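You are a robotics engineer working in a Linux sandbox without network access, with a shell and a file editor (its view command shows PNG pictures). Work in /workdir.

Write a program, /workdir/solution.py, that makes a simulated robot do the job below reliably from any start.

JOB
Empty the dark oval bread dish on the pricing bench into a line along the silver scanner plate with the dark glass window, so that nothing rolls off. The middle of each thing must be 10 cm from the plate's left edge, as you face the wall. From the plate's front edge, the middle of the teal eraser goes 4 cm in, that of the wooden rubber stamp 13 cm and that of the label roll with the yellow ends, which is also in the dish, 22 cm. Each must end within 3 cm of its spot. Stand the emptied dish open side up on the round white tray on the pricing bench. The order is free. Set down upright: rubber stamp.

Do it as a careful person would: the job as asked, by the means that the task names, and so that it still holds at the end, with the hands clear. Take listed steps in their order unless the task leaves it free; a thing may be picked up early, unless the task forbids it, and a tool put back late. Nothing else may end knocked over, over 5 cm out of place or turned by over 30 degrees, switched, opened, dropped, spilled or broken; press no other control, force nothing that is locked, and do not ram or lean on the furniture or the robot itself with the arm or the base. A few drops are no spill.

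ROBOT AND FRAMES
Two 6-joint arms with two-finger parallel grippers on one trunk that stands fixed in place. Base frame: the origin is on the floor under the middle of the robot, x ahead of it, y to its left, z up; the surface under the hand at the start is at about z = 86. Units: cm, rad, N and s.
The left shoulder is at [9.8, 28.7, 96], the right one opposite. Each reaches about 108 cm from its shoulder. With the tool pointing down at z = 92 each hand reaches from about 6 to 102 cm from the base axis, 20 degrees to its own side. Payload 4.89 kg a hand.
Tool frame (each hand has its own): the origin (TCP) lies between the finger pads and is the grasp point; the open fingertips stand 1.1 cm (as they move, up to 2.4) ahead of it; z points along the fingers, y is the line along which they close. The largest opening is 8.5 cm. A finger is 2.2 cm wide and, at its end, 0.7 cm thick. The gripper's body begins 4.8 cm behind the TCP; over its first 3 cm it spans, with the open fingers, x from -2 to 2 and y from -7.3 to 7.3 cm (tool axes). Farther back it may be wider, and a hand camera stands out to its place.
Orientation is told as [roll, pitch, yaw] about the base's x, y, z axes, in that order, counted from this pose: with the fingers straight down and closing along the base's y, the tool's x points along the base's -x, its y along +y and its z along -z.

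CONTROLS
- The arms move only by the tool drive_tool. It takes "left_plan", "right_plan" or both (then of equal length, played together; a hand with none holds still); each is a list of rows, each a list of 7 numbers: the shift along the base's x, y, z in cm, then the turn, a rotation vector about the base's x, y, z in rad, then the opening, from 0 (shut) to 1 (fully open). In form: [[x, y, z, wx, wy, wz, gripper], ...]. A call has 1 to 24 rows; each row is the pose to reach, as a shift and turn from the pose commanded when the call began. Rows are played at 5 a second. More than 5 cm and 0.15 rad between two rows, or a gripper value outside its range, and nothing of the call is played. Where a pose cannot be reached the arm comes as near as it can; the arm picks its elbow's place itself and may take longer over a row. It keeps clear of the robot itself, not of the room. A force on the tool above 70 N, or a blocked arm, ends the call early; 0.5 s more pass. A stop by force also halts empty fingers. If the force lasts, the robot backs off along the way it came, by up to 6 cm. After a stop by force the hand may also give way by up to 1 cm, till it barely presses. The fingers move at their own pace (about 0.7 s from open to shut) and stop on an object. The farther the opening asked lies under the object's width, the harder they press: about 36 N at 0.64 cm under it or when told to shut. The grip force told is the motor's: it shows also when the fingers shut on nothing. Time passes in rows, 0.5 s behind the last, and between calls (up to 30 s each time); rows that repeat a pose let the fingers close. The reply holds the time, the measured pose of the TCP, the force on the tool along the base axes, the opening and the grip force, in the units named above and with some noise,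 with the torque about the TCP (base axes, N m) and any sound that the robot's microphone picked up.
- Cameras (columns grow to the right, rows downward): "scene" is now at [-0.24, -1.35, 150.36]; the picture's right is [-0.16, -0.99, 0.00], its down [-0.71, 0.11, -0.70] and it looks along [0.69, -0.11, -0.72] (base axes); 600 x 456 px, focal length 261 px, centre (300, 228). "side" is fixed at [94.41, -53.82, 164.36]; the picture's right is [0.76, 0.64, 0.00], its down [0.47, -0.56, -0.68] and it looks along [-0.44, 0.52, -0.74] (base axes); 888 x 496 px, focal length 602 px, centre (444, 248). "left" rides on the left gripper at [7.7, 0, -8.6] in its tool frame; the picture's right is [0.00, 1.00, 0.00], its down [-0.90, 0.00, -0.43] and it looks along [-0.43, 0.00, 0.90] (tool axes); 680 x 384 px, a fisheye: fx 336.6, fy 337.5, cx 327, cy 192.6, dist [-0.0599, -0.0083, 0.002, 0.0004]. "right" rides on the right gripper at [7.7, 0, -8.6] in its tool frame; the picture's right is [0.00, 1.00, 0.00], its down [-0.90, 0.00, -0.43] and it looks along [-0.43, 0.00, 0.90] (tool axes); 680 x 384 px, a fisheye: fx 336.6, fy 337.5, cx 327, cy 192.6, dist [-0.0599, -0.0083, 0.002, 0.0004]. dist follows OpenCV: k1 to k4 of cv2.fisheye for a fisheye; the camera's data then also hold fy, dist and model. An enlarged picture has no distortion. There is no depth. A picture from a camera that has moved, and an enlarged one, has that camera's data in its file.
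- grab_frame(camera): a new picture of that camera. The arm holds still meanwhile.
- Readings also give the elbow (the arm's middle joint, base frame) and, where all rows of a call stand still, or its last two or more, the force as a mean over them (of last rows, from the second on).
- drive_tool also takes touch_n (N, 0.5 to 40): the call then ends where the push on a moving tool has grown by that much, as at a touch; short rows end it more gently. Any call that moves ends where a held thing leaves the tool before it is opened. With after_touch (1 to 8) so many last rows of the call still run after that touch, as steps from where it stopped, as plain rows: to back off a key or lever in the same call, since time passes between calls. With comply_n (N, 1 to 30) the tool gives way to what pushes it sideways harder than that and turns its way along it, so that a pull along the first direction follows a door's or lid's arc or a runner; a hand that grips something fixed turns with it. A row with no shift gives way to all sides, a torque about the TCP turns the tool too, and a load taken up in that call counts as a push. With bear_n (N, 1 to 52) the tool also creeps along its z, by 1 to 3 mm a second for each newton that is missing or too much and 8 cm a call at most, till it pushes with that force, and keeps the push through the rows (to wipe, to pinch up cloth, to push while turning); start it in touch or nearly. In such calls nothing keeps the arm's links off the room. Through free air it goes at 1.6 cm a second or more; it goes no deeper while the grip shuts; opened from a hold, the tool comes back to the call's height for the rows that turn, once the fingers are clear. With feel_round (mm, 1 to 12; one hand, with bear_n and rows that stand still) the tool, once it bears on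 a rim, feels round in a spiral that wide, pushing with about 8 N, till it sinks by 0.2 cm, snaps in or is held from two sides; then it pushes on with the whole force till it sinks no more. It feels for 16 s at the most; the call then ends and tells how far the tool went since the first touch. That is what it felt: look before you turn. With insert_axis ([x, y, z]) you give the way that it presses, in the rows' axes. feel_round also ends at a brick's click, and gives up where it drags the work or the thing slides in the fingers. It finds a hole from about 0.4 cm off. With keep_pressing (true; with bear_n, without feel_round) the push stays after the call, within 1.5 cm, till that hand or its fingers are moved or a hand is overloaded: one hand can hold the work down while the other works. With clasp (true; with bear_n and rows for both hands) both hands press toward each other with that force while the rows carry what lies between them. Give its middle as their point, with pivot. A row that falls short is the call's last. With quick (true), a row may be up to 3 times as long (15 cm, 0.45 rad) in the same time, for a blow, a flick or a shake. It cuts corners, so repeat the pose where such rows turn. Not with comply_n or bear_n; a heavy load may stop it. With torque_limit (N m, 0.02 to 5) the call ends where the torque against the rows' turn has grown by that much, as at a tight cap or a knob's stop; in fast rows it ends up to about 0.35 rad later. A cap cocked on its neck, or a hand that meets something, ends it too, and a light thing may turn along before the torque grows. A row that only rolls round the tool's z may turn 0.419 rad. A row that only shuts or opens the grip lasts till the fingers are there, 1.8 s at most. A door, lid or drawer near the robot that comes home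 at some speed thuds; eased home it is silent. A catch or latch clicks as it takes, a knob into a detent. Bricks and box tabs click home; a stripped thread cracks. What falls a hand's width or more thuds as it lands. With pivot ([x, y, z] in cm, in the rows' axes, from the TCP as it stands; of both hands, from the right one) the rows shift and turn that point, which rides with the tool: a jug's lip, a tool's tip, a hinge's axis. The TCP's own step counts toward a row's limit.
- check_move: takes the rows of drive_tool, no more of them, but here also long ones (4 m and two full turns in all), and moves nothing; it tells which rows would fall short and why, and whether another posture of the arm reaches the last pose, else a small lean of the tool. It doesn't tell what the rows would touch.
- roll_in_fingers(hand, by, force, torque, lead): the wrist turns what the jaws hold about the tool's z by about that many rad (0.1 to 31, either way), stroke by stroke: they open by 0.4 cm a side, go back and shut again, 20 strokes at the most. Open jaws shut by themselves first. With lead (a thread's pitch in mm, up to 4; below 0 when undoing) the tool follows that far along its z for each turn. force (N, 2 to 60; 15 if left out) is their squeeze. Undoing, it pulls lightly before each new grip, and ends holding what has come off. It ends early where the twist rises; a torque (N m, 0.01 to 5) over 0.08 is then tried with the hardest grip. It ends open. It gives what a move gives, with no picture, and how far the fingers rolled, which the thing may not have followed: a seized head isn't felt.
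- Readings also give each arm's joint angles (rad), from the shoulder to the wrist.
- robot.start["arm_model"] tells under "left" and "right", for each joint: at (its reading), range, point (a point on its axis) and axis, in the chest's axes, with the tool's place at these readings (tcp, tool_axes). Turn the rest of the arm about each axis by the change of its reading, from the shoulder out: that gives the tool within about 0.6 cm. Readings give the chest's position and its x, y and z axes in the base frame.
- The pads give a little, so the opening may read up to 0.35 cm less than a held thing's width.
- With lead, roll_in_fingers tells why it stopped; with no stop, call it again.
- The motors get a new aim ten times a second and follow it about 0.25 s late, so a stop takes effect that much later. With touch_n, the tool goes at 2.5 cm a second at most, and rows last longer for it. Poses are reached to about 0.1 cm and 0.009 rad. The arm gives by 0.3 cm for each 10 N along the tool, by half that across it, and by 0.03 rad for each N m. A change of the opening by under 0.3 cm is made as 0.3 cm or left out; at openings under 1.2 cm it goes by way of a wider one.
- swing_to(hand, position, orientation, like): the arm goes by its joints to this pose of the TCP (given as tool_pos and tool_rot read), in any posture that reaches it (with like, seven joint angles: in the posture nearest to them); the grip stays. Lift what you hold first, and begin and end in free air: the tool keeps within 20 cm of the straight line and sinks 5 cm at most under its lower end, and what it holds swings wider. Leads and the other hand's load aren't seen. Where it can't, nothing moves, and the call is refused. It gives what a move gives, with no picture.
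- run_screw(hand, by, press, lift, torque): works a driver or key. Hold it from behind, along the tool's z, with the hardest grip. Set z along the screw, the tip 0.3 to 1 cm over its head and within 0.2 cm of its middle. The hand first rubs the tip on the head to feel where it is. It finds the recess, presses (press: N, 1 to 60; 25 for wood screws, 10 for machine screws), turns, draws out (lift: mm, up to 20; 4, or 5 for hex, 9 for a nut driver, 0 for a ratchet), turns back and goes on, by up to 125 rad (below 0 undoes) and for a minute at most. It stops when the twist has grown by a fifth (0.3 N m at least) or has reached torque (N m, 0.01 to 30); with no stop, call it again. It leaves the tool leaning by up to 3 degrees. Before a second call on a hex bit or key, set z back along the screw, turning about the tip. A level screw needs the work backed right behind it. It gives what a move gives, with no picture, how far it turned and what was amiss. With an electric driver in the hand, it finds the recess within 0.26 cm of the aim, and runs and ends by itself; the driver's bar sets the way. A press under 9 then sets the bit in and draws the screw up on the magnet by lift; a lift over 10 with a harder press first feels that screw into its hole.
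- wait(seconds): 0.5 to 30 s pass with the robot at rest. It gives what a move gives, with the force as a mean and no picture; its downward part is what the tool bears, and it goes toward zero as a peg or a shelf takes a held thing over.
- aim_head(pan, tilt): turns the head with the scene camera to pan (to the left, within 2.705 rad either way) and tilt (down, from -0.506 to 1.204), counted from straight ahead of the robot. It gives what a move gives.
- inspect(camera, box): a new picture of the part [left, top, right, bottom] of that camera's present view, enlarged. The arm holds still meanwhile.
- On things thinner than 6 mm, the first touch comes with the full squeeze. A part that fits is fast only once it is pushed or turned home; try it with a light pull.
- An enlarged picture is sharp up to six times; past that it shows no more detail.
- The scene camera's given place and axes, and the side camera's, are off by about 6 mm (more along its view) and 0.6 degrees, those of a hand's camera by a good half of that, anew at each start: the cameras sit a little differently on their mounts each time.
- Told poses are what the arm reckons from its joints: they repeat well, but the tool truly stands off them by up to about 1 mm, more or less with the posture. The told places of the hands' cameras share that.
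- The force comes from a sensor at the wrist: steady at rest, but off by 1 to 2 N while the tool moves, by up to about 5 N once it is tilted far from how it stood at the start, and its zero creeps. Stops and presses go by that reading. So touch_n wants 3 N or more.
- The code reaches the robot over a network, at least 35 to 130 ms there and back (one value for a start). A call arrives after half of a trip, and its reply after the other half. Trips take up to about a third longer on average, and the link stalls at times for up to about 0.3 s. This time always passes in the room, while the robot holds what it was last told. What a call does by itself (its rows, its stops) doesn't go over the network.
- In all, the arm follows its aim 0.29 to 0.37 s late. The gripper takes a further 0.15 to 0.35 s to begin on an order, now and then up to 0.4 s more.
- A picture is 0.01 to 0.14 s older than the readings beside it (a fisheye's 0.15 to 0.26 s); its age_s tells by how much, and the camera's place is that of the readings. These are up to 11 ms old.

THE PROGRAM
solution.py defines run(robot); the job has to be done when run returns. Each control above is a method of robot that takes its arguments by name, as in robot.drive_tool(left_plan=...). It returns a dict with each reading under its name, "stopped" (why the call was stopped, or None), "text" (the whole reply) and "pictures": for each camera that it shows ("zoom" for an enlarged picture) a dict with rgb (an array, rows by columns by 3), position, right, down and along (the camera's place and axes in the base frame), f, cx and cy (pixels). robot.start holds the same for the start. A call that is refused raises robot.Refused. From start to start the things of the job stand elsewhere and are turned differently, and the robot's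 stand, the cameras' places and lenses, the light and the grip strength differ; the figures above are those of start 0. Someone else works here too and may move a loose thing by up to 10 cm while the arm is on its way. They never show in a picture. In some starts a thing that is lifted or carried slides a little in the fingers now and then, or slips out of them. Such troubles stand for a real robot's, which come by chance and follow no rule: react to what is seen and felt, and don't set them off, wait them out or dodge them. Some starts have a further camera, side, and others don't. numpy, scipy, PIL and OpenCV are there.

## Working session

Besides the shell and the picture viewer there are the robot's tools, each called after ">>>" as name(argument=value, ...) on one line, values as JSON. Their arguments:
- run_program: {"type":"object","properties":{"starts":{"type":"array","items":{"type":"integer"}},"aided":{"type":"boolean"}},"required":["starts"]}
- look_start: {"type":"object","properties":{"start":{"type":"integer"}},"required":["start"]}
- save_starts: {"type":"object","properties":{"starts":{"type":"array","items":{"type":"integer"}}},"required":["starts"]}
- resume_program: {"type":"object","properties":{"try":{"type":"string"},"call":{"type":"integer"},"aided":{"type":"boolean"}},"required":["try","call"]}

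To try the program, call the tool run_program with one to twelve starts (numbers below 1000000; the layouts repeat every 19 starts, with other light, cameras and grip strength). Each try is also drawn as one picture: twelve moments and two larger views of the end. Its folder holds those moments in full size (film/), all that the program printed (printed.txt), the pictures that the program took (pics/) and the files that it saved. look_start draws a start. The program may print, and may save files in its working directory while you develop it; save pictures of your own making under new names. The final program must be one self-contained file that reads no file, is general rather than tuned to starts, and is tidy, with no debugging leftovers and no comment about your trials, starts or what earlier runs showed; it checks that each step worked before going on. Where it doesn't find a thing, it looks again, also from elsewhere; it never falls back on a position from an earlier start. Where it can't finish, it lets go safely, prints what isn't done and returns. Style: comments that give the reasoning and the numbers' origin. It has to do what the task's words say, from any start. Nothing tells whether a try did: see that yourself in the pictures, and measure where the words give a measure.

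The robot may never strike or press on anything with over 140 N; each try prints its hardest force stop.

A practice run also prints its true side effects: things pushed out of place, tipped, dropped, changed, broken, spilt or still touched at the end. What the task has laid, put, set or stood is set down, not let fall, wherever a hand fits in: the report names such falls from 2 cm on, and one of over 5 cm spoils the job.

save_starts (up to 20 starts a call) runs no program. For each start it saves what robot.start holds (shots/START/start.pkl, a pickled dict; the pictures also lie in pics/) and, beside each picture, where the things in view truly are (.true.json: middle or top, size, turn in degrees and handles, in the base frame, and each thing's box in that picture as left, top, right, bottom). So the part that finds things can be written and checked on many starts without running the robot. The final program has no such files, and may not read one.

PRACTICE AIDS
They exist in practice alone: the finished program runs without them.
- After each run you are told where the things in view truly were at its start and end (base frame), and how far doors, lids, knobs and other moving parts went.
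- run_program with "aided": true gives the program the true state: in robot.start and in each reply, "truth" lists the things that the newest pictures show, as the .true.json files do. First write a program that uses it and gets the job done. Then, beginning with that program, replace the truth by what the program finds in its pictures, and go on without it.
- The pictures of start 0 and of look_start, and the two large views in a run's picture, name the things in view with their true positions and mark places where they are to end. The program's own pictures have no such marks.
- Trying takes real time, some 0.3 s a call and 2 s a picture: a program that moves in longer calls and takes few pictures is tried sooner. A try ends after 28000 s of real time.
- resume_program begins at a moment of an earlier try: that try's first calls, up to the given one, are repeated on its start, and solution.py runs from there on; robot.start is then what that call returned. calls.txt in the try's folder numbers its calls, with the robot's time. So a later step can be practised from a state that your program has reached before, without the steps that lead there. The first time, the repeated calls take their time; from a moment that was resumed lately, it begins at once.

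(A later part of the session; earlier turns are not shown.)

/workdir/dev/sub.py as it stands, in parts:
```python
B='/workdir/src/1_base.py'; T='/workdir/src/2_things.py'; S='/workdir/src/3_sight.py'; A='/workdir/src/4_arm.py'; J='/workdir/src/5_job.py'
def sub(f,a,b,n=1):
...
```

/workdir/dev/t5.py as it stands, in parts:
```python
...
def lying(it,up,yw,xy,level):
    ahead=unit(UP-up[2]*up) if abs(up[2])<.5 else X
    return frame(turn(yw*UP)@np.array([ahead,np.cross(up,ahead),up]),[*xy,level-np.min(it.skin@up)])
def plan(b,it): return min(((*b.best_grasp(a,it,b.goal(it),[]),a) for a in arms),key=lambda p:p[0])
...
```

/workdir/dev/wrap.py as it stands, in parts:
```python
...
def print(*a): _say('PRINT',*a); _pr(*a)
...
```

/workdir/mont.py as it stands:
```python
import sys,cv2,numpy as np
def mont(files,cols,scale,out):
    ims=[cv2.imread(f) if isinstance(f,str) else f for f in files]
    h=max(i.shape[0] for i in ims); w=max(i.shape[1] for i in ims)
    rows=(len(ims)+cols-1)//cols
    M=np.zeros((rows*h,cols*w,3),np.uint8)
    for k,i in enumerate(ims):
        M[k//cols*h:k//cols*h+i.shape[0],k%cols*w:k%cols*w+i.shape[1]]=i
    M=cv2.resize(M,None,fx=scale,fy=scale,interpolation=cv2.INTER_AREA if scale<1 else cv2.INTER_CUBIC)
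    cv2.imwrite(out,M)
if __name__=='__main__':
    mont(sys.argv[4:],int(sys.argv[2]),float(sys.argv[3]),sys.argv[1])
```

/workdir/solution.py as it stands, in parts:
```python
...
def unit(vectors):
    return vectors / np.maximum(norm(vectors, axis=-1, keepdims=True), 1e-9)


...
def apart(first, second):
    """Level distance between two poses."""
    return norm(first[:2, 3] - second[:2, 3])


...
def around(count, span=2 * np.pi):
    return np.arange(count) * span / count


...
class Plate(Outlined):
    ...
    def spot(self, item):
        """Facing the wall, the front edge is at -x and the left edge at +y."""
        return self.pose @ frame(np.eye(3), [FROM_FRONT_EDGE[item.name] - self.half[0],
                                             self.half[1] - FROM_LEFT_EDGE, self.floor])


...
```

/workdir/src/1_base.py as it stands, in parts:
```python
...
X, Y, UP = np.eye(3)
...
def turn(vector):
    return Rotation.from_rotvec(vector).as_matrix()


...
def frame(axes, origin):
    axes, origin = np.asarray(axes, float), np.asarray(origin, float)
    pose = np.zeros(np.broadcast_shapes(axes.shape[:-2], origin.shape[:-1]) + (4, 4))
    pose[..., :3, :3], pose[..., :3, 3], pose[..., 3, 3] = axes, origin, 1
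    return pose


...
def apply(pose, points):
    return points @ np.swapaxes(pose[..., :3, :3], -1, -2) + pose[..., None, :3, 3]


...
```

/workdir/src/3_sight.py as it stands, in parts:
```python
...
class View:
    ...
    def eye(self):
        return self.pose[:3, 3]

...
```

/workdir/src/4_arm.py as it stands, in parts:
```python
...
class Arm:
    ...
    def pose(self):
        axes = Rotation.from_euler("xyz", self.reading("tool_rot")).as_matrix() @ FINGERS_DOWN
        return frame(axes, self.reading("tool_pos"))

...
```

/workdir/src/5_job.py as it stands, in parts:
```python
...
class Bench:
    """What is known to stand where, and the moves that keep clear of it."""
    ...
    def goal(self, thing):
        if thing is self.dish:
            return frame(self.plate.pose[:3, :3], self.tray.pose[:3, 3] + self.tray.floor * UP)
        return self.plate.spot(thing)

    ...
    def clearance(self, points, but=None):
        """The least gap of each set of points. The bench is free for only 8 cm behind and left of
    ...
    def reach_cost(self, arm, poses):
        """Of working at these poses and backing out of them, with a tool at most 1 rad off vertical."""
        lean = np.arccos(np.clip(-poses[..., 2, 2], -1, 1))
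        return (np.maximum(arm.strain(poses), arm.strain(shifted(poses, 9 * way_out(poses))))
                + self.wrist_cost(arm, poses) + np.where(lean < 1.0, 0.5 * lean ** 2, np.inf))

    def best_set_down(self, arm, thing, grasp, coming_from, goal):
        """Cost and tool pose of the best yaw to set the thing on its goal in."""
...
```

```bash
cd /workdir && cat src/4_arm.py; sed -n 1,250p src/5_job.py
```

```text
# ---------------------------------------------------------------- the robot

class Link:
    """The robot, with its newest readings at hand."""

    def __init__(self, robot):
        self.robot, self.now = robot, robot.start

    def do(self, control, **arguments):
        """Returns why the call was stopped, or None."""
        self.now = getattr(self.robot, control)(**arguments)
        return self.now["stopped"]

    def picture(self, camera, box):
        return self.robot.inspect(camera=camera, box=[int(side) for side in box])["pictures"]["zoom"]

    def head_view(self, pan=0.0, tilt=0.8, field=0.85):
        """A picture from the head, reaching `field` focal lengths to either side."""
        if norm(np.subtract(self.now["head pan, tilt"], (pan, tilt))) > 0.03:
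            self.do("aim_head", pan=pan, tilt=tilt)
            self.do("wait", seconds=0.5)
        lens = self.robot.start["pictures"]["scene"]
        centre = np.array([lens["cx"], lens["cy"]])
        half = centre * min(1.0, field * lens["f"] / lens["cx"])
        return View(self.picture("scene", [*(centre - half), *(centre + half)]), np.eye(4))


class Arm:
    """One arm with its gripper and camera. It keeps the elbow-up posture that it starts in."""

    def __init__(self, link, name):
        self.link, self.name = link, name
        self.side = 1 if name == "left" else -1
        self.mount, self.calibrated = np.eye(4), False
        self.asked = FULL_OPENING
        model = link.robot.start["arm_model"][name]
        joints, axes = np.array(model["point"]), np.array(model["axis"])
        self.base = joints[0] + link.now["chest position"]
        self.offset = abs((joints[5] - joints[0]) @ axes[1])
        self.length = sum(norm(np.cross(joints[a] - joints[b], axes[1])) for a, b in ((3, 1), (4, 3)))
        self.wrist_length = abs((joints[6] - joints[5]) @ axes[5])
        self.hand_length = abs((model["tcp"] - joints[5]) @ axes[6])

    def reading(self, name):
        return self.link.now[f"{self.name}_{name}"]

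    @property
    def pose(self):
        axes = Rotation.from_euler("xyz", self.reading("tool_rot")).as_matrix() @ FINGERS_DOWN
        return frame(axes, self.reading("tool_pos"))

    def posture(self, poses):
        """For tool poses: the arm's heading, its unused length, the last joint's angle,
        and the middles of the three wrist joints."""
        wrist = poses[..., :3, 3] - self.hand_length * poses[..., :3, 2]
        out = (wrist - self.base)[..., :2]
        heading = (np.arctan2(out[..., 1], out[..., 0])
                   + self.side * np.arcsin(self.offset / np.maximum(norm(out, axis=-1), self.offset)))
        leftward = np.stack([-np.sin(heading), np.cos(heading), np.zeros_like(heading)], axis=-1)
        ahead = unit(np.cross(poses[..., :3, 2], leftward))
        knuckle = wrist - self.wrist_length * ahead
        forearm_end = knuckle + self.side * self.offset * leftward
        twist = np.arctan2(*(-np.sum(poses[..., :3, k] * ahead, axis=-1) for k in (1, 0)))
        slack = self.length - norm(forearm_end - self.base, axis=-1)
        return heading, slack, twist, np.stack([wrist, knuckle, forearm_end], axis=-2)

    def strain(self, poses):
        """The cost of a stretched arm and a wound-up wrist; infinite out of reach.
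        The last joint ends at 3.05 rad, and with over 62 cm of slack the arm folds onto itself."""
        _, slack, twist, _ = self.posture(poses)
        cost = 0.1 * np.abs(twist) + 0.1 * np.maximum(6 - slack, 0)
        return np.where((slack > 1.5) & (slack < 62) & (np.abs(twist) < 2.8), cost, np.inf)

    def between(self, start, goal):
        """Poses from start to goal, about 1 cm or 0.03 rad apart. The yaw is counted from the
        arm's heading, so that the wrist never tries to turn through its end stop."""
        def numbers(pose):
            lean = tilt_vector(-pose[:3, 2])
            level = turn(-lean) @ pose[:3, :3] @ FINGERS_DOWN
            heading, _, twist, _ = self.posture(pose)
            yaw = np.arctan2(level[1, 0], level[0, 0])
            return np.array([*pose[:3, 3], *lean, yaw + 2 * np.pi * np.round((heading + twist - yaw) / (2 * np.pi))])

        first, last = numbers(start), numbers(goal)
        way = np.linspace(first, last, 2 + int(max(norm((last - first)[:3]), norm((last - first)[3:]) / 0.03)))
        return frame(turn(way[:, 3:6]) @ turn(way[:, 6:] * UP) @ FINGERS_DOWN, way[:, :3])

    def rows_for(self, poses):
        start = self.pose
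        return np.hstack([poses[:, :3, 3] - start[:3, 3], turn_vector(poses[:, :3, :3] @ start[:3, :3].T)])

    def plan(self, rows):
        return {f"{self.name}_plan": [[*map(float, row), min(1.0, self.asked / FULL_OPENING)] for row in rows]}

    def move(self, *stops, **options):
        """Go through the poses, easing in and out. Returns why it was stopped, or None."""
        way = np.concatenate([self.between(a, b)[1:] for a, b in zip((self.pose, *stops), stops)])
        while len(way):
            rows = np.vstack([np.zeros(6), self.rows_for(way)])
            steps = np.diff(rows, axis=0)
            # Lengths in rows, a tenth under a row's limits. A call takes 20 of them, 2 more
            # to ease, and 2 at rest, since a picture is up to 0.26 s older than its readings.
            lengths = np.append(0, np.cumsum(np.maximum(norm(steps[:, :3], axis=1) / 4.5,
                                                        norm(steps[:, 3:], axis=1) / 0.135)))
            last = np.searchsorted(lengths, 20, side="right") - 1
            count = int(np.ceil(lengths[last])) + 2
            speeds = np.minimum(np.minimum(np.arange(1, count + 1), np.arange(count, 0, -1)), 3)
            marks = np.append(np.cumsum(speeds) / np.sum(speeds), [1, 1]) * lengths[last]
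            played = np.column_stack([np.interp(marks, lengths, column) for column in rows.T])
            stopped = self.link.do("drive_tool", **self.plan(played), **options)
            if stopped:
                return stopped
            way = way[last:]
        return None

    def reaches(self, *stops):
        """The robot's own check of a way, which also knows where it would meet itself."""
        way = np.concatenate([self.between(a, b)[::-15][::-1] for a, b in zip((self.pose, *stops), stops)])
        return "fall short" not in self.link.robot.check_move(**self.plan(self.rows_for(way[-24:])))["text"]

    def is_at(self, pose, within=0.4):
        return is_near(self.pose, pose, within, 0.05)

    def grip(self, opening):
        """The fingers may take 0.75 s to begin and 0.7 s to travel: five rows and the call's tail."""
        self.asked = opening
        self.link.do("drive_tool", **self.plan(np.zeros((5, 6))))

    def holds(self, width):
        """The motor's force shows also on nothing, so the opening tells. Pads give by up to 0.35 cm."""
        return max(width - 0.6, 0.15) < self.reading("grip_width") < width + 0.6

    def view(self, wide=False):
        """An enlarged picture, which is sharp and undistorted: some 75 degrees across, or 95."""
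        lens = self.link.robot.start["pictures"][self.name]
        centre, half = np.array([lens["cx"], lens["cy"]]), lens["f"] * np.array([0.76 if wide else 0.6, 0.37])
        view = View(self.link.picture(self.name, [*(centre - half), *(centre + half)]), self.mount)
        return view.without([apply(self.pose, part) for part in gripper_parts(self.reading("grip_width"))],
                            border=7 if self.calibrated else 22)

    def viewpoint(self, point, yaw, pitch, distance):
        """A tool pose from which the camera sees the point, a little above the fingers.
        Where that is out of reach, the whole pose leans toward the arm's base. None if that fails."""
        sight = np.array([-0.35, 0.0, 0.937])
        hinge = unit(np.cross(UP, self.base - point))
        for lean in np.arange(0, 0.75, 0.1):
            axes = turn(lean * hinge) @ turn(yaw * UP) @ turn(pitch * Y) @ FINGERS_DOWN
            pose = frame(axes, point - axes @ (distance * sight + CAMERA_ON_TOOL))
            # Back off along the line of sight till all of the hand is 14 cm over the bench.
            lacking = BENCH + 14 - apply(pose, gripper_points(FULL_OPENING))[:, 2].min()
            pose = shifted(pose, max(lacking, 0) * axes @ sight / min((axes @ sight)[2], -0.4))
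            if np.isfinite(self.strain(pose)):
                return pose
        return None


# ---------------------------------------------------------------- planning

def way_out(poses):
    """The direction nearest to upward in which open fingers slide off what is between them."""
    closing = poses[..., :3, 1]
    return unit(UP - closing * closing[..., 2:])


class Bench:
    """What is known to stand where, and the moves that keep clear of it."""

    # Things travel this far over whatever is under them: 2 cm for sliding and swinging
    # in the fingers, and 1 cm for the corners that the lagging arm cuts.
    HEADROOM = 3.0
    # The dish needs this much more: its wall can slide the pads' whole length and still be held.
    DROOP = 2.5

    def __init__(self):
        self.plate, self.dish, self.tray = Plate(), Dish(), Tray()
        # The farthest spot first, so that no hand works over what is already set down.
        self.items = [Roll(), Stamp(), Eraser()]

    def level(self, pose, but=None):
        """The height of what a thing at this place stands on."""
        return BENCH + sum(thing.floor for thing in (self.plate, self.tray, self.dish)
                           if thing is not but and thing.carries((inv(thing.pose) @ pose)[:3, 3]))

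    def in_dish(self, item):
        return self.dish.carries((inv(self.dish.pose) @ item.pose)[:3, 3])

    def goal(self, thing):
        if thing is self.dish:
            return frame(self.plate.pose[:3, :3], self.tray.pose[:3, 3] + self.tray.floor * UP)
        return self.plate.spot(thing)

    def is_placed(self, thing):
        """Standing, and within 1.8 cm: that leaves the task's 3 cm ample room for errors of
        sight, and keeps the dish's foot on the tray's flat floor."""
        return apart(thing.pose, self.goal(thing)) < 1.8 and thing.tilt() < 0.2

    def clearance(self, points, but=None):
        """The least gap of each set of points. The bench is free for only 8 cm behind and left of
        the plate: behind come apparatus and wall, and to the left stock trays up to 7 cm high."""
        gaps = [thing.gap(points) for thing in (self.dish, self.tray, *self.items)
                if thing is not but and thing.pose is not None]
        to_back, to_left, under = np.moveaxis((*self.plate.half + 8, 7) - apply(inv(self.plate.pose), points), -1, 0)
        gaps += [to_back, np.maximum(to_left, -under)]
        return np.min(gaps, axis=(0, -1))

    def wrist_cost(self, arm, poses):
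        """Wrist joints are up to 6 cm in radius, and best stay over all low things (10 cm)."""
        height = arm.posture(poses)[3][..., 2].min(axis=-1) - 6 - BENCH
        return np.where(height > 4, 0.4 * np.maximum(10 - height, 0), np.inf)

    def reach_cost(self, arm, poses):
        """Of working at these poses and backing out of them, with a tool at most 1 rad off vertical."""
        lean = np.arccos(np.clip(-poses[..., 2, 2], -1, 1))
        return (np.maximum(arm.strain(poses), arm.strain(shifted(poses, 9 * way_out(poses))))
                + self.wrist_cost(arm, poses) + np.where(lean < 1.0, 0.5 * lean ** 2, np.inf))

    def best_set_down(self, arm, thing, grasp, coming_from, goal):
        """Cost and tool pose of the best yaw to set the thing on its goal in."""
        yaws = around(24)
        upright = abs(grasp.up[2]) > 0.5
        ahead = X if upright else unit(UP - grasp.up[2] * grasp.up)
        axes = turn(yaws[:, None] * UP) @ [ahead, np.cross(grasp.up, ahead), grasp.up]
        standing = goal @ frame(axes, -np.min(thing.skin @ grasp.up) * UP)
        poses = standing @ grasp.hold
        hand = apply(poses, gripper_points(min(grasp.opening + 0.6, FULL_OPENING)))
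        room = np.minimum(self.clearance(hand, but=thing), self.clearance(apply(standing, thing.skin), but=thing) + 1)
        swing = norm(turn_vector(poses[:, :3, :3] @ coming_from[:3, :3].T), axis=1)
        # Square to the plate looks tidy. A thing that is only laid down gets its top to the front
        # right, from where a hand can lean in to stand it up without passing over the line.
        askew = np.abs(np.sin(2 * yaws)) * (not isinstance(thing, Roll)) if upright else 8 - 8 * np.cos(yaws + 2.1)
        costs = self.reach_cost(arm, poses) + 0.4 * np.maximum(2 - room, 0) ** 2 + 0.3 * swing + 0.3 * askew
        costs[(room < 0.2) | (hand[..., 2].min(axis=1) < goal[2, 3] + 0.1)] = np.inf
        return costs.min(), poses[costs.argmin()]

    def best_grasp(self, arm, thing, goal, failed):
        """Cost and grasp that are best for taking and setting down together.
        `failed`: tool poses that did not work on this thing."""
        grasps = list(thing.grasps())
        poses = thing.pose @ np.array([grasp.hold for grasp in grasps])
        costs = self.reach_cost(arm, poses) + [grasp.cost for grasp in grasps]
        # One failure may be chance, so it costs little; several are not. At another place it counts half.
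        costs += sum((norm(turn_vector(poses[:, :3, :3] @ pose[:3, :3].T), axis=1) < 0.3)
                     * np.where(norm((poses - pose)[:, :3, 3], axis=1) < 1.0, 1.0, 0.5) for pose in failed) ** 2
        if apart(thing.pose, goal) < 1.0:
            # Laying it down again just as it lies gains little.
            costs += [DETOUR * (grasp.up @ thing.pose[2, :3] > 0.9) for grasp in grasps]
        floor = self.level(thing.pose, but=thing)
        sizes = np.array([(grasp.width, grasp.opening) for grasp in grasps])
        for width, opening in np.unique(sizes, axis=0):
            chosen = np.flatnonzero(np.all(sizes == (width, opening), axis=1) & np.isfinite(costs))
            opened, shut = (apply(poses[chosen], gripper_points(size)) for size in (opening, width))
            coming = [opened + back * way_out(poses[chosen])[:, None] for back in (0, 2.0, 4.5)]
            # Open fingers must pass an item too; only the dish's wall has one reach under it.
            room = np.min([self.clearance(points, but=None if isinstance(thing, Item) else thing) for points in coming]
                          + [self.clearance(shut, but=thing)], axis=0)
            # The models are good to about 0.2 cm: a gap short by that much is at worst a brush. Where
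            # a thing has fallen against another, the last resort is to ease a finger in between, by feel.
            tightness = 8 * np.maximum(0.45 - room, 0) ** 2 + 0.5 * np.maximum(1 - room, 0)
            tightness[room < -0.2] += 3 * DETOUR
            possible = (room > -1.2) & (shut[..., 2].min(axis=1) > floor + 0.1)
            if isinstance(thing, Item):
                # No wider part of the item may stop the fingers first.
                possible &= thing.gap(shut).min(axis=1) > -0.15
            costs[chosen] += np.where(possible, tightness, np.inf)
        best = np.inf, None
        for k in np.argsort(costs):
            if costs[k] >= best[0]:
                break
            total = costs[k] + self.best_set_down(arm, thing, grasps[k], poses[k], goal)[0]
            if total < best[0]:
                best = total, grasps[k]
        return best

    def route(self, arm, start, goal, body, headroom, but=None):
        """Poses from start to goal that keep `body` (points in the tool frame) clear of all things:
        each is raised as far as it or any within a row's length must be, and the climbs are evened out."""
        way = arm.between(start, goal)
        points = apply(way, body)
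        lowest = points[..., 2].min(axis=1)
        rise = np.maximum(BENCH + headroom - lowest, 0)
        # Nothing in the job is over 9 cm high.
        for height in np.arange(0, BENCH + 9 + headroom - lowest.min(), 0.5):
            blocked = self.clearance(points + height * UP, but) < headroom - 0.3
            rise[blocked] = np.maximum(rise[blocked], height + 0.5)
        index = np.arange(len(way))
        needed = np.where(rise > 0, way[:, 2, 3] + rise, 0) - 0.8 * np.maximum(np.abs(index - index[:, None]) - 4, 0)
        way[:, 2, 3] = np.maximum(way[:, 2, 3], needed.max(axis=1))
        return [*way, goal]


# ---------------------------------------------------------------- the job

# Tool (yaw, pitch) for looking at a place: from the right, above and the left, which spans
# some 50 degrees; the same with other glare; and, for a hidden thing, lower down and all round.
CLOSE_LOOK = ((1.1, -0.1), (0.0, 0.35), (-1.1, -0.1))
OTHER_LOOK = ((1.5, 0.1), (0.0, 0.0), (-1.5, 0.1))
ROUND_LOOK = ((2.4, -0.35), (1.6, -0.35), (0.8, -0.35), (0.0, -0.35), (-0.8, -0.35), (-1.6, -0.35), (-2.4, -0.35))
# Head (pan, tilt): the bench's middle, then either side.
HEAD_LOOKS = ((0.0, 0.8), (0.45, 0.8), (-0.45, 0.8))
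# An outline counts as seen with this share on edges; on a bare bench it gets about a fifth.
SEEN = 0.6


class Job:
    def __init__(self, robot):
        self.link = Link(robot)
        self.arms = [Arm(self.link, "left"), Arm(self.link, "right")]
        self.bench = Bench()
        self.things = [*self.bench.items, self.bench.dish]
        self.done = set()
        self.dropped = set()
        self.failed = {thing: [] for thing in self.things}
        self.last_missed = np.eye(4)
        self.glance_error = None

    # ---- moving an empty hand

    def travel(self, arm, goal):
        """Take the empty hand to a pose over the things; the other arm makes room first."""
        for other in self.arms:
            if other is not arm:
                self.park(other)
        return self.glide(arm, goal)

    def glide(self, arm, goal):
        arm.move(*self.bench.route(arm, arm.pose, goal, gripper_points(FULL_OPENING), 2.5))
        return arm.is_at(goal)

    def park(self, arm):
        """In front of its own shoulder and 30 cm up, a hand hides nothing and hinders nothing."""
        rest = frame(FINGERS_DOWN, [arm.base[0] + 36, arm.base[1] + 4 * arm.side, BENCH + 32])
        if not arm.is_at(rest, within=3):
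            arm.move(shifted(arm.pose, max(BENCH + 18 - arm.pose[2, 3], 0) * UP), rest)

    def nearest_arm(self, point):
        """The nearer arm; one whose camera is calibrated counts as 25 cm nearer."""
        return min(self.arms, key=lambda arm: norm((point - arm.base)[:2]) - 25 * arm.calibrated)

    # ---- looking

    def survey(self, arm, point, looks=CLOSE_LOOK, distance=29.0):
        """Pictures of a place from several sides, beginning with the side that the hand is nearest to."""
        arm.asked = FULL_OPENING
        poses = [arm.viewpoint(point, yaw, pitch, distance) for yaw, pitch in looks]
        poses = [pose for pose in poses if pose is not None
                 and self.bench.clearance(apply(pose, gripper_points(FULL_OPENING))) > 2]
        twists = [abs(arm.posture(pose)[2] - arm.posture(arm.pose)[2]) for pose in poses]
        views = []
        for pose in poses[::-1] if poses and twists[-1] < twists[0] else poses:
            self.travel(arm, pose)
            views.append(arm.view())
        return views

    def overviews(self, field=0.85):
        """Pictures of the whole bench: from the head with the arms aside, then from the hands, high up."""
        for arm in self.arms:
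            self.park(arm)
        for pan, tilt in HEAD_LOOKS:
            yield self.link.head_view(pan, tilt, field)
        for arm in self.arms:
            arm.asked = FULL_OPENING
            for ahead, aside in ((36, 25), (60, 25), (60, 5), (36, 5)):
                arm.move(frame(turn(0.2 * Y) @ FINGERS_DOWN, [arm.base[0] + ahead, arm.side * aside, BENCH + 30]))
                yield arm.view(wide=True)
            self.park(arm)

    def find_roughly(self, things):
        """Give the large things a pose good to about 3 cm, wherever they stand in reach."""
        missing = list(things)
        for view in self.overviews():
            for thing in list(missing):
                pose, share = search_outline(view, thing, view.on_level(view.centre, BENCH), 55)
                if share > SEEN:
                    thing.pose = pose
                    missing.remove(thing)
            if not missing:
                return
        raise Stuck("cannot find the " + " or the ".join(thing.name for thing in missing))

    def measure_outline(self, arm, views, thing):
        """Update a large thing's pose from a survey; it may have been moved by 10 cm.
        A hand's first survey also calibrates its camera: errors of the mount turn with the hand."""
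        if len(views) < 2:
            return False
        bench, fits = self.bench, []
        if thing is bench.tray:
            views = [view.without([apply(bench.dish.pose, bench.dish.skin)], border=8) for view in views]
        guesses = [thing.pose] + [search_outline(view, thing, thing.pose[:3, 3], 14)[0] for view in views]
        for guess in guesses:
            guess = nudged(guess, np.append(np.zeros(3), -tilt_vector(guess[:3, 2])))
            guess[2, 3] = bench.level(guess, but=thing) if thing is bench.dish else BENCH
            fits.append(fit_outline(views, thing, guess, calibrate=not arm.calibrated))
        if thing is bench.dish and ranked(fits)[0][0] < 0.85:
            # It may be perched on something, such as the tray's rim.
            for guess, lean in product(guesses, ring(0.2, 0.0, 4)):
                perched = nudged(guess, np.append(1.5 * UP, lean))
                share, pose, mount = fit_outline(views, thing, perched, FREE, reach=2.5)
                fits.append((share - 0.1, pose, mount))
        share, pose, mount = ranked(fits)[0]
        if share > SEEN:
            thing.pose = pose
            arm.mount, arm.calibrated = mount, arm.calibrated or (len(views) > 2 and thing.tilt() < 0.01)
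        return share > SEEN

    def locate_large(self, *things, arm=None):
```

```bash
cd /workdir && sed -n 250,520p src/5_job.py; cat dev/t5.py
```

```text
    def locate_large(self, *things, arm=None):
        """Measure large things closely; one that stands on another is seen in the same pictures."""
        middle = None
        for thing in things:
            for looks in (CLOSE_LOOK, CLOSE_LOOK, OTHER_LOOK):
                if middle is None or apart(thing.pose, middle) > 6:
                    middle, chosen = thing.pose, arm or self.nearest_arm(thing.pose[:3, 3])
                    views = self.survey(chosen, middle[:3, 3] + 3 * UP, looks, distance=31.0)
                if self.measure_outline(chosen, [view.remounted(chosen.mount) for view in views], thing):
                    break
                self.find_roughly([thing])
                middle = None
            else:
                raise Stuck(f"cannot measure the {thing.name}")

    def look_for_items(self, point, looks=CLOSE_LOOK):
        """Survey a place, and update the dish and all items seen there. Returns those items."""
        arm = self.nearest_arm(point)
        point = np.array([point[0], point[1], BENCH + 3.5])
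        views = self.survey(arm, point, looks)
        if apart(self.bench.dish.pose, frame(np.eye(3), point)) < 16:
            self.measure_outline(arm, views, self.bench.dish)
        views = [view.remounted(arm.mount) for view in views]
        for view in views:
            view.mark_rim(self.bench.dish)
        seen = []
        for item in self.bench.items:
            pose = search_item(views, item, point, 17, self.bench.level)
            if pose is not None:
                item.pose = pose
                seen.append(item)
        return seen

    def leads(self, item):
        """Places where the item may be: where it last was, then wherever its colour shows."""
        last = (self.bench.dish if item.pose is None else item).pose[:3, 3].copy()
        yield last
        visited = []
        for view in self.overviews(field=0.55):
            places = view.blobs(view.mask(item, view.on_level(view.centre, BENCH)))
            for place in sorted(places, key=lambda place: norm(place - last))[:2]:
                if self.bench.clearance(place[None] + 15 * UP) > 0 and all(norm(place - old) > 6 for old in visited):
                    visited.append(place)
                    yield place

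    def locate_item(self, item):
        for place in self.leads(item):
            for looks in (CLOSE_LOOK, ROUND_LOOK):
                if item in self.look_for_items(place, looks):
                    # Seen far off the pictures' middle, it is measured again from its own place.
                    if norm((item.pose[:3, 3] - place)[:2]) < 7 or item in self.look_for_items(item.pose[:3, 3], looks):
                        return True
        return False

    def check_tray(self):
        """A glance from the head, in case the tray has been moved. Only the change since the last
        glance is used, so the head camera's own error drops out."""
        tray = self.bench.tray
        pose, share = search_outline(self.link.head_view(), tray, tray.pose[:3, 3], 20)
        if share > SEEN:
            if self.glance_error is None:
                self.glance_error = (pose - tray.pose)[:3, 3] * (apart(pose, tray.pose) < 4)
            pose = shifted(pose, -self.glance_error)
            if apart(pose, tray.pose) > 1.0:
                tray.pose = pose

    def still_there(self, arm, thing):
        """Whether a picture from where the hand is shows the thing at its known place."""
        view = arm.view(wide=isinstance(thing, Outlined))
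        if isinstance(thing, Item):
            view.mark_rim(self.bench.dish)
            pose = track_item(view, thing, thing.pose, LEVEL)
            return pose is not None and apart(pose, thing.pose) < 0.35
        if thing is self.bench.tray:
            view = view.without([apply(self.bench.dish.pose, self.bench.dish.skin)], border=15)
        share, pose, _ = fit_outline([view], thing, thing.pose)
        return share > SEEN and apart(pose, thing.pose) < 0.6

    # ---- handling

    def take(self, arm, thing, grasp):
        """Come over the thing, make sure that it is still there, go down by feel and shut the fingers."""
        pose = thing.pose @ grasp.hold
        lowest = apply(pose, gripper_points(grasp.opening))[:, 2].min()
        over = shifted(pose, way_out(pose) * max(BENCH + 10.5 - lowest, 4) / way_out(pose)[2])
        arm.asked = grasp.opening
        if not (self.travel(arm, over) and arm.reaches(pose)):
            self.failed[thing].append(pose)
            return False
        # From here a fallen thing may show none of its colour. Found at the same place again, it is believed.
        if not (self.still_there(arm, thing) or apart(thing.pose, self.last_missed) < 0.4):
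            self.last_missed = thing.pose
            return False
        arm.move(pose, touch_n=5.0)
        if arm.is_at(pose, within=0.5):
            arm.grip(0.0)
            if arm.holds(grasp.width):
                return True
            arm.grip(grasp.opening)
        self.failed[thing].append(pose)
        arm.move(over)
        return False

    def lift(self, arm, thing, grasp):
        """Straight up, till the thing hangs clear over the rim that it has to pass."""
        bench = self.bench
        rim = foot = apply(arm.pose @ inv(grasp.hold), thing.skin)[:, 2].min()
        if thing is bench.dish:
            rim = bench.tray.top() + bench.DROOP
        elif bench.in_dish(thing):
            rim = bench.dish.top()
        arm.move(shifted(arm.pose, (rim - foot + bench.HEADROOM) * UP))

    def carry(self, arm, thing, grasp):
        """Bring the lifted thing over its goal. False if the way was cut short."""
        bench = self.bench
        pose = bench.best_set_down(arm, thing, grasp, arm.pose, bench.goal(thing))[1]
        # The dish stays above the tray's rim, for the tray may have been moved meanwhile.
        over = shifted(pose, (bench.HEADROOM + (thing is bench.dish) * (bench.tray.top() - BENCH + bench.DROOP)) * UP)
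        body = np.vstack([gripper_points(grasp.width), apply(inv(grasp.hold), thing.skin)])
        # The route's last pose but one keeps its headroom; the rest is gone by feel.
        return not arm.move(*bench.route(arm, arm.pose, over, body, bench.HEADROOM, but=thing)[:-1])

    def grasp_as_seen(self, arm, thing, grasp):
        """The grasp as it is now, for the thing may have slid or swung between the pads, and whether it
        was seen to sit well. One picture tells this only roughly, so changes under 0.5 cm and 0.12 rad,
        which do no harm, are ignored."""
        thing.pose = arm.pose @ inv(grasp.hold)
        if not arm.holds(grasp.width):
            raise Slipped
        play = play_in_fingers(arm.pose, thing.pose)
        if isinstance(thing, Item):
            pose = track_item(arm.view(), thing, thing.pose, play)
        else:
            # A far reach follows a long slide, but may catch on the apparatus behind the rim.
            view = arm.view(wide=True)
            share, pose, _ = ranked(fit_outline([view], thing, thing.pose, play, reach=cm) for cm in (0.5, 1.0, 2.0))[0]
            pose = pose if share > SEEN else None
        if pose is None or is_near(pose, thing.pose, 0.5, 0.12):
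            return grasp, pose is not None
        seen = grasp._replace(hold=inv(pose) @ arm.pose)
        cost = self.bench.best_set_down(arm, thing, seen, arm.pose, self.bench.goal(thing))[0]
        return seen if np.isfinite(cost) else grasp, is_near(pose, thing.pose, 2.0, 0.2)

    def lower(self, arm, pose, width):
        """Down by feel, to at most 0.6 cm past where the thing should meet its support. The force
        reading wanders while the tool moves, so a stop that comes early is tried again, a little harder."""
        for touch in (3.5, 4.5, 6.0):
            stopped = arm.move(shifted(pose, -0.6 * UP), touch_n=touch)
            if not stopped or arm.pose[2, 3] < pose[2, 3] + 0.6 or not arm.holds(width):
                break

    def release(self, arm, opening):
        arm.grip(min(opening + 0.6, FULL_OPENING))
        arm.move(shifted(arm.pose, 9 * way_out(arm.pose)))

    def set_down(self, arm, thing, grasp):
        """Lift the held thing, carry it to its goal and stand it there."""
        bench, taken = self.bench, arm.pose
        self.lift(arm, thing, grasp)
        lifted = arm.pose
        grasp, sits_well = self.grasp_as_seen(arm, thing, grasp)
        if thing is bench.dish and not sits_well and len(self.failed[thing]) < 3:
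            print("The dish hangs by its very rim; putting it back for a new grip.")
            self.failed[thing].append(taken)
            pose = taken
        else:
            for tries_left in (2, 1, 0):
                there = self.carry(arm, thing, grasp)
                grasp, _ = self.grasp_as_seen(arm, thing, grasp)
                if there and (thing is not bench.dish or not tries_left or self.still_there(arm, bench.tray)):
                    break
                if there:
                    # The dish hides most of the tray, so it is taken aside for the head to look.
                    arm.move(lifted)
                    self.check_tray()
            else:
                raise Stuck(f"the way of the {thing.name} is blocked")
            pose = bench.best_set_down(arm, thing, grasp, arm.pose, bench.goal(thing))[1]
            over = shifted(pose, max(arm.pose[2, 3] - pose[2, 3], 1.0) * UP)
            if not arm.is_at(over):
                arm.move(over)
        self.lower(arm, pose, grasp.width)
        thing.pose = arm.pose @ inv(grasp.hold)
        if not arm.holds(grasp.width):
            raise Slipped

    def transfer(self, thing):
        """One try at moving a thing from where it was just seen to its goal."""
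        self.check_tray()
        goal = self.bench.goal(thing)
        plans = [(*self.bench.best_grasp(arm, thing, goal, self.failed[thing]), arm) for arm in self.arms]
        # An arm whose camera is not yet calibrated would have to look again first.
        _, grasp, arm = min(plans, key=lambda plan: plan[0] + 0.5 * (not plan[2].calibrated))
        if grasp is None:
            raise Stuck(f"no way to grasp the {thing.name} and stand it on its place")
        if not arm.calibrated:
            self.locate_large(self.bench.dish, arm=arm)
        if not self.take(arm, thing, grasp):
            print(f"The {thing.name} was not where it had been seen, or was not caught; looking again.")
            return
        try:
            self.set_down(arm, thing, grasp)
            self.dropped.discard(thing)
            self.release(arm, grasp.opening)
        except Slipped:
            print(f"The {thing.name} slipped; looking for it.")
            self.dropped.add(thing)
            self.let_go(arm)

    def let_go(self, arm):
        """Free a hand safely: whatever is still in it is first lowered till it rests."""
        width = arm.reading("grip_width")
        if arm.asked == 0 and width > 0.15:
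            arm.move(shifted(arm.pose, (BENCH + 2.8 - arm.pose[2, 3]) * UP), touch_n=3.5)
            self.release(arm, width + 1.0)
        elif arm.pose[2, 3] < BENCH + 14:
            arm.move(shifted(arm.pose, (BENCH + 14 - arm.pose[2, 3]) * UP))

    def put_in_place(self, thing):
        """Look, and move the thing if it is not standing on its goal, until it is seen to be."""
        self.done.discard(thing)
        for tries_left in range(7, -1, -1):
            if thing is self.bench.dish:
                self.locate_large(thing, self.bench.tray)
                self.glance_error = None
            elif not self.locate_item(thing):
                raise Stuck(f"cannot find the {thing.name}")
            # One that fell onto its spot is still taken up and set down properly.
            if self.bench.is_placed(thing) and thing not in self.dropped:
                self.done.add(thing)
                return
            if tries_left:
                self.transfer(thing)
        raise Stuck(f"the {thing.name} would not stay on its place")

    def work(self):
        bench = self.bench
        self.find_roughly([bench.plate, bench.dish, bench.tray])
        self.locate_large(bench.plate)
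        for _ in range(3):
            for thing in self.things:
                emptied = all(item.pose is not None and not bench.in_dish(item) for item in bench.items)
                if thing not in self.done and (emptied or thing is not bench.dish):
                    try:
                        self.put_in_place(thing)
                    except Stuck as reason:
                        print(f"Left for now: {reason}.")
                        self.finish()
            # The line must still hold after all else has been moved.
            seen = self.look_for_items(bench.plate.pose[:3, 3])
            self.done -= {item for item in bench.items if item not in seen or not bench.is_placed(item)}
            if len(self.done) == len(self.things):
                return

    def finish(self):
        for arm in self.arms:
            self.let_go(arm)
            self.park(arm)


def run(robot):
    job = Job(robot)
    for step in (job.work, job.finish):
        try:
            step()
        except Exception as reason:  # whatever ends the work, the hands must still be freed
            print(f"Stopped: {reason}.")
    undone = [thing.name for thing in job.things if thing not in job.done]
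    print("Not done: " + ", ".join(undone) + "." if undone else "Done: all four things were seen in their places.")
from ol import *
from types import SimpleNamespace as NS
from collections import Counter
link=Link(NS(start=pickle.load(open('shots/1/start.pkl','rb')))); arms=[Arm(link,'left'),Arm(link,'right')]
def lying(it,up,yw,xy,level):
    ahead=unit(UP-up[2]*up) if abs(up[2])<.5 else X
    return frame(turn(yw*UP)@np.array([ahead,np.cross(up,ahead),up]),[*xy,level-np.min(it.skin@up)])
def plan(b,it): return min(((*b.best_grasp(a,it,b.goal(it),[]),a) for a in arms),key=lambda p:p[0])
def case(a):
    k,where,seed=a; rng=np.random.default_rng(seed); b=Bench(); px,py=rng.choice([76,81,86]),rng.choice([15,20,25])
    b.plate.pose=frame(np.eye(3),[px,py,86]); b.dish.pose=frame(turn(np.pi/2*UP),[px-32,py-3,86]); b.tray.pose=frame(np.eye(3),[48,-25,86])
    for o in b.items[:k]: o.pose=lying(o,UP,np.pi/2,b.goal(o)[:2,3],86.2)
    it=b.items[k]
    for _ in range(3000):
        xy=b.dish.pose[:2,3]+rng.uniform(-1,1,2)*(3,7) if where=='dish' else np.array([px,py])+rng.uniform((-22,-10),(10,10))
        it.pose=None; p=lying(it,it.sides[rng.integers(len(it.sides))],rng.uniform(-3.14,3.14),xy,86.4 if where=='dish' else 86.2)
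        if b.clearance(apply(p,it.skin))>-.05 and all(norm(o.pose[:2,3]-xy)>5 for o in b.items[:k]): break
    it.pose=p; hist=[]
    for _ in range(4):
        c,g,arm=plan(b,it)
        if g is None: hist.append('NONE'); break
        if max(np.dot(it.tops,g.up))>.9: hist.append('direct'); break
        hist.append('relay'); it.pose=b.best_set_down(arm,it,g,it.pose@g.hold,b.goal(it))[1]@inv(g.hold)
    return it.name,where,'>'.join(hist),c,(px,p[:2,3]-(px,py),round(np.degrees(np.arctan2(p[1,2],p[0,2]))),p[2,:3])
if __name__=='__main__':
    from multiprocessing import Pool
    with Pool(2) as P: res=P.map(case,[(k,w,s) for k in range(3) for w in('dish','out') for s in range(60)],4)
    for key,n in sorted(Counter(r[:3] for r in res).items()): print(key,n,np.round(max(r[3] for r in res if r[:3]==key),1))
    for r in [r for r in res if 'NONE' in r[2]][:14]: print(r[:3],r[4])
```

```bash
cd /workdir && export OMP_NUM_THREADS=1 OPENBLAS_NUM_THREADS=1 && cat dev/ol.py | head -20; cat > dev/t6.py <<'E'
from t5 import *
def case2(a):
    k,where,seed=a; rng=np.random.default_rng(seed); b=Bench(); px,py=rng.choice([76,81,86]),rng.choice([15,20,25])
    b.plate.pose=frame(np.eye(3),[px,py,86]); b.dish.pose=frame(turn(np.pi/2*UP),[px-32,py-3,86]); b.tray.pose=frame(np.eye(3),[48,-25,86])
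    for o in b.items[:k]: o.pose=lying(o,UP,np.pi/2,b.goal(o)[:2,3],86.2)
    it=b.items[k]
    for _ in range(3000):
        xy=b.dish.pose[:2,3]+rng.uniform(-1,1,2)*(3,7) if where=='dish' else np.array([px,py])+rng.uniform((-22,-10),(10,10))
        it.pose=None; p=lying(it,it.sides[rng.integers(len(it.sides))],rng.uniform(-3.14,3.14),xy,86.4 if where=='dish' else 86.2)
        if b.clearance(apply(p,it.skin))>-.05 and all(norm(o.pose[:2,3]-xy)>5 for o in b.items[:k]): break
    it.pose=p; hist=[]
    for _ in range(4):
        c,g,arm=plan(b,it)
        d=(np.round(it.pose[2,:3],2).tolist(),round(np.degrees(np.arctan2(it.pose[1,2],it.pose[0,2]))),np.round(it.pose[:2,3]-(px,py),1).tolist())
        if g is None: hist.append(('NONE',d)); break
        if max(np.dot(it.tops,g.up))>.9: hist.append(('direct',d,round(c,1),arm.name)); break
        hist.append(('relay',d,round(c,1),arm.name,np.round(g.up,2).tolist(),g.width)); it.pose=b.best_set_down(arm,it,g,it.pose@g.hold,b.goal(it))[1]@inv(g.hold)
    return a,(px,py),hist
if __name__=='__main__':
    from multiprocessing import Pool
    with Pool(2) as P: res=P.map(case2,[(1,w,s) for w in('dish','out') for s in range(60)],4)
    print(Counter('>'.join(h[0] for h in r[2]) for r in res))
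    for r in res:
        if len(r[2])>2 or r[2][-1][0]=='NONE':
            print(r[0],r[1])
            for h in r[2]: print('   ',h)
E
time python3 dev/t6.py
```

```text
# offline access to a dev run's views
import sys,pickle,time,glob,json,os; sys.path.insert(0,'/workdir')
exec(''.join(open(f).read() for f in sorted(glob.glob('/workdir/src/[1-5]*.py'))))
from mont import mont
np.set_printoptions(precision=2,suppress=True,linewidth=180)
yaw=lambda p:round(float(np.degrees(np.arctan2(p[1,0],p[0,0]))),1)
class Run:
    def __init__(s,n):
        a=str(n).split('_'); s.dir=glob.glob(f'/workdir/runs/{int(a[0]):03d}_start'+(a[1] if len(a)>1 else '*'))[0]; s.L=pickle.load(open(s.dir+'/log.pkl','rb'))
        s.idx=[i+1 for i,e in enumerate(s.L) if e['pic'] is not None]
        files=sorted(glob.glob(s.dir+'/pics/*_zoom.png')); assert len(files)==len(s.idx),(len(files),len(s.idx))
        s.file=dict(zip(s.idx,files))
    def view(s,k,mount=None,b=7):
        e=s.L[k-1]; pic=dict(e['pic'],rgb=cv2.imread(s.file[k])[...,::-1]); h=e['args']['camera']; r=e['read']
        v=View(pic,e.get('mount',np.eye(4)) if mount is None else mount); v.rgb=pic['rgb']; v.true=e['true']; v.cam=h; v.e=e
        if h!='scene':
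            v.tool=frame(Rotation.from_euler('xyz',r[h+'_tool_rot']).as_matrix()@FINGERS_DOWN,r[h+'_tool_pos'])
            v=v.without([apply(v.tool,p) for p in gripper_parts(r[h+'_grip_width'])],b)
        return v
    def last(s,k,n=3): return [s.view(i) for i in [i for i in s.idx if i<=k][-n:]]
Counter({'relay>direct': 89, 'direct': 25, 'relay>relay>relay>relay': 4, 'relay>relay>direct': 1, 'NONE': 1})
(1, 'dish', 33) (np.int64(86), np.int64(20))
    ('relay', ([-0.94, 0.0, -0.34], -91, [-33.7, -6.5]), np.float64(11.2), 'left', [-0.94, 0.0, -0.34], 1.9)
    ('relay', ([-0.94, -0.0, -0.34], -150, [-1.0, 0.0]), np.float64(11.9), 'left', [-0.94, 0.0, -0.34], 3.1)
    ('direct', ([-0.94, 0.0, -0.34], -135, [-1.0, 0.0]), np.float64(5.4), 'left')
(1, 'dish', 45) (np.int64(86), np.int64(20))
    ('relay', ([0.94, 0.0, -0.34], 122, [-32.5, -0.6]), np.float64(7.5), 'left', [0.94, 0.0, -0.34], 3.0)
    ('relay', ([0.94, -0.0, -0.34], -165, [-1.0, 0.0]), np.float64(11.8), 'left', [0.94, 0.0, -0.34], 3.0)
    ('relay', ([0.94, -0.0, -0.34], -165, [-1.0, 0.0]), np.float64(11.8), 'left', [0.94, 0.0, -0.34], 3.0)
    ('relay', ([0.94, -0.0, -0.34], -165, [-1.0, 0.0]), np.float64(11.8), 'left', [0.94, 0.0, -0.34], 3.0)
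(1, 'dish', 53) (np.int64(86), np.int64(15))
    ('relay', ([-0.94, 0.0, -0.34], 69, [-31.0, 1.5]), np.float64(7.4), 'left', [-0.94, 0.0, -0.34], 3.0)
    ('relay', ([-0.94, -0.0, -0.34], -75, [-1.0, 0.0]), np.float64(11.7), 'left', [-0.94, 0.0, -0.34], 3.0)
    ('relay', ([-0.94, -0.0, -0.34], -75, [-1.0, 0.0]), np.float64(11.7), 'left', [-0.94, 0.0, -0.34], 3.0)
    ('relay', ([-0.94, -0.0, -0.34], -75, [-1.0, 0.0]), np.float64(11.7), 'left', [-0.94, 0.0, -0.34], 3.0)
(1, 'out', 8) (np.int64(86), np.int64(15))
    ('relay', ([-0.94, 0.0, -0.34], -46, [-9.5, -1.2]), np.float64(6.7), 'left', [-0.94, 0.0, -0.34], 3.0)
    ('relay', ([-0.94, -0.0, -0.34], -75, [-1.0, 0.0]), np.float64(11.7), 'left', [-0.94, 0.0, -0.34], 3.0)
    ('relay', ([-0.94, -0.0, -0.34], -75, [-1.0, 0.0]), np.float64(11.7), 'left', [-0.94, 0.0, -0.34], 3.0)
    ('relay', ([-0.94, -0.0, -0.34], -75, [-1.0, 0.0]), np.float64(11.7), 'left', [-0.94, 0.0, -0.34], 3.0)
(1, 'out', 53) (np.int64(86), np.int64(15))
    ('relay', ([-0.94, 0.0, -0.34], 69, [-0.7, 6.4]), np.float64(7.4), 'left', [-0.94, 0.0, -0.34], 3.0)
    ('relay', ([-0.94, -0.0, -0.34], -75, [-1.0, 0.0]), np.float64(11.7), 'left', [-0.94, 0.0, -0.34], 3.0)
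    ('relay', ([-0.94, -0.0, -0.34], -75, [-1.0, 0.0]), np.float64(11.7), 'left', [-0.94, 0.0, -0.34], 3.0)
    ('relay', ([-0.94, -0.0, -0.34], -75, [-1.0, 0.0]), np.float64(11.7), 'left', [-0.94, 0.0, -0.34], 3.0)
(1, 'out', 55) (np.int64(86), np.int64(25))
    ('NONE', ([-0.94, 0.0, -0.34], -3, [5.9, -5.6]))
real	0m26.463s
user	0m51.119s
sys	0m0.323s
```

```bash
cd /workdir && export OMP_NUM_THREADS=1 OPENBLAS_NUM_THREADS=1 && rm -rf src_bak2 && cp -r src src_bak2 && cp solution.py final_v2.py && python3 - <<'E'
p='/workdir/src/5_job.py'; s=open(p).read()
old=s[s.index("        yaws = around(24)\n        upright"):s.index("        poses = standing @ grasp.hold")]
new='''        upright = abs(grasp.up[2]) > 0.5
        # From its narrow end the stamp must be turned by 110 degrees, which takes spare reach:
        # where there is room, it is laid down 5 cm short of its spot.
        shortfalls = (5.0, 0.0) if isinstance(thing, Stamp) and abs(grasp.up[0]) > 0.5 else (0.0,)
        yaws, short = np.array(list(product(around(24), shortfalls))).T
        ahead = X if upright else unit(UP - grasp.up[2] * grasp.up)
        axes = turn(yaws[:, None] * UP) @ [ahead, np.cross(grasp.up, ahead), grasp.up]
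        standing = goal @ frame(axes, -np.min(thing.skin @ grasp.up) * UP - short[:, None] * X)
'''
s=s.replace(old,new)
old="        costs = self.reach_cost(arm, poses) + 0.4 * np.maximum(2 - room, 0) ** 2 + 0.3 * swing + 0.3 * askew\n"
new="        costs = self.reach_cost(arm, poses) + 0.4 * np.maximum(2 - room, 0) ** 2\n        costs += 0.3 * (swing + askew + short.max() - short)\n"
assert old in s; s=s.replace(old,new)
old="        if apart(thing.pose, goal) < 1.0:\n"
new="        if apart(thing.pose, goal) < 6.0:\n"
assert old in s; s=s.replace(old,new)
open(p,'w').write(s)
E
time python3 dev/t6.py; python3 dev/t5.py
```

```text
Counter({'relay>direct': 94, 'direct': 25, 'NONE': 1})
(1, 'out', 55) (np.int64(86), np.int64(25))
    ('NONE', ([-0.94, 0.0, -0.34], -3, [5.9, -5.6]))
('eraser', 'dish', 'direct') 1 5.0
('eraser', 'dish', 'relay>direct') 41 4.1
('eraser', 'dish', 'relay>relay>direct') 16 2.6
('eraser', 'dish', 'relay>relay>relay>direct') 2 2.6
('eraser', 'out', 'direct') 20 5.9
('eraser', 'out', 'relay>direct') 32 2.7
('eraser', 'out', 'relay>relay>direct') 6 2.6
('eraser', 'out', 'relay>relay>relay>direct') 2 2.6
('label roll', 'dish', 'direct') 32 4.1
('label roll', 'dish', 'relay>direct') 28 2.3
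('label roll', 'out', 'direct') 60 2.4
('rubber stamp', 'dish', 'relay>direct') 60 5.5
('rubber stamp', 'out', 'NONE') 1 inf
('rubber stamp', 'out', 'direct') 25 5.4
('rubber stamp', 'out', 'relay>direct') 34 5.5
('rubber stamp', 'out', 'NONE') (np.int64(86), array([ 5.86, -5.63]), -3, array([-0.94,  0.  , -0.34]))
real	0m25.014s
user	0m47.738s
sys	0m0.279s
```

```bash
cd /workdir && export OMP_NUM_THREADS=1 OPENBLAS_NUM_THREADS=1 && sed -i 's/if apart(thing.pose, goal) < 6.0:/if apart(thing.pose, goal) < 1.0:/' src/5_job.py && python3 dev/t6.py; cat dev/res.py; ls -d runs/02* runs/*start118; ls runs/021*; head -5 runs/021*/calls.txt; grep -n "" runs/019_start118/calls.txt | sed -n '40,62p' | cut -c1-200
```

```text
Counter({'relay>direct': 94, 'direct': 25, 'NONE': 1})
(1, 'out', 55) (np.int64(86), np.int64(25))
    ('NONE', ([-0.94, 0.0, -0.34], -3, [5.9, -5.6]))

# ---- test only: fill in what a resumed start lacks
def _pre(robot):
    robot.start.setdefault('arm_model',{'left': {'at': [-0.48573, -0.08081, 0.0, 1.74358, 1.66225, 1.57062, -0.4859], 'range': [[-2.96706, 2.96706], [-1.65806, 1.95477], [0.0, 0.0], [0.03491, 2.86234], [-1.15192, 4.76475], [-2.96706, 2.96706], [-3.05433, 3.05433]], 'point': [[6.0, 42.0, 0.0], [12.44, 29.8, 0.0], [12.44, 29.8, 0.0], [3.3, 39.78, 42.36], [37.81, 58.0, 38.76], [43.74, 46.77, 38.76], [52.58, 51.44, 28.75]], 'axis': [[0.0, 0.0, -1.0], [-0.4669, 0.8843, 0.0], [0.0, 0.0, 0.0], [-0.4669, 0.8843, 0.0], [0.4669, -0.8843, 0.0], [0.8843, 0.4669, -0.0005], [0.0004, 0.0004, 1.0]], 'slides': [False, False, False, False, False, False, False], 'tcp': [52.58, 51.43, 14.55], 'tool_axes': [[-1.0, 0.0002, 0.0004], [0.0002, 1.0, -0.0004], [-0.0004, -0.0004, -1.0]]}, 'right': {'at': [0.49742, 0.11833, 0.0, 1.43169, 1.55003, 1.5708, 0.49777], 'range':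 [[-2.96706, 2.96706], [-1.65806, 1.95477], [0.0, 0.0], [0.03491, 2.86234], [-1.15192, 4.76475], [-2.96706, 2.96706], [-3.05433, 3.05433]], 'point': [[6.0, -42.0, 0.0], [-0.59, -29.87, 0.0], [-0.59, -29.87, 0.0], [10.07, -38.99, 42.2], [44.51, -20.29, 43.02], [38.45, -9.13, 43.02], [47.24, -4.35, 33.02]], 'axis': [[0.0, 0.0, 1.0], [-0.4772, 0.8788, 0.0], [0.0, 0.0, 0.0], [-0.4772, 0.8788, 0.0], [0.4772, -0.8788, 0.0], [-0.8788, -0.4772, -0.0001], [0.0001, 0.0001, -1.0]], 'slides': [False, False, False, False, False, False, False], 'tcp': [47.24, -4.35, 18.82], 'tool_axes': [[-1.0, 0.0002, -0.0001], [0.0002, 1.0, 0.0001], [0.0001, 0.0001, -1.0]]}})
    pics=dict(robot.start.get('pictures') or {})
    for c in ('scene','left','right'):
        if c not in pics: pics[c]=robot.grab_frame(camera=c)['pictures'][c]
    robot.start['pictures']=pics
runs/019_start118
runs/020_start118
runs/020_start118
runs/021_start118
runs/021_start118
runs/022_start21
runs/022_start26
runs/022_start28
runs/022_start33
calls.txt
film
film.png
log.pkl
log.txt
pics
printed.txt
solution.py
1 2.5 s drive_tool
2 6.1 s drive_tool
3 7.2 s aim_head
4 8.3 s wait
5 8.4 s inspect
40:40 78.5 s inspect
41:41 81.9 s drive_tool
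42:42 82.0 s inspect
43:43 85.2 s inspect
44:44 90.0 s drive_tool
45:45 90.1 s check_move
46:46 90.2 s inspect
47:47 93.7 s drive_tool
48:48 96.0 s drive_tool
49:49 98.2 s drive_tool
50:50 98.3 s inspect
51:51 101.4 s drive_tool
52:52 103.1 s drive_tool
53:53 106.5 s drive_tool
54:54 106.6 s inspect
55:55 110.0 s drive_tool
56:56 110.1 s inspect
57:57 113.5 s drive_tool
58:58 113.6 s inspect
59:59 117.4 s drive_tool
60:60 117.5 s inspect
61:61 120.9 s drive_tool
62:62 121.0 s inspect
```

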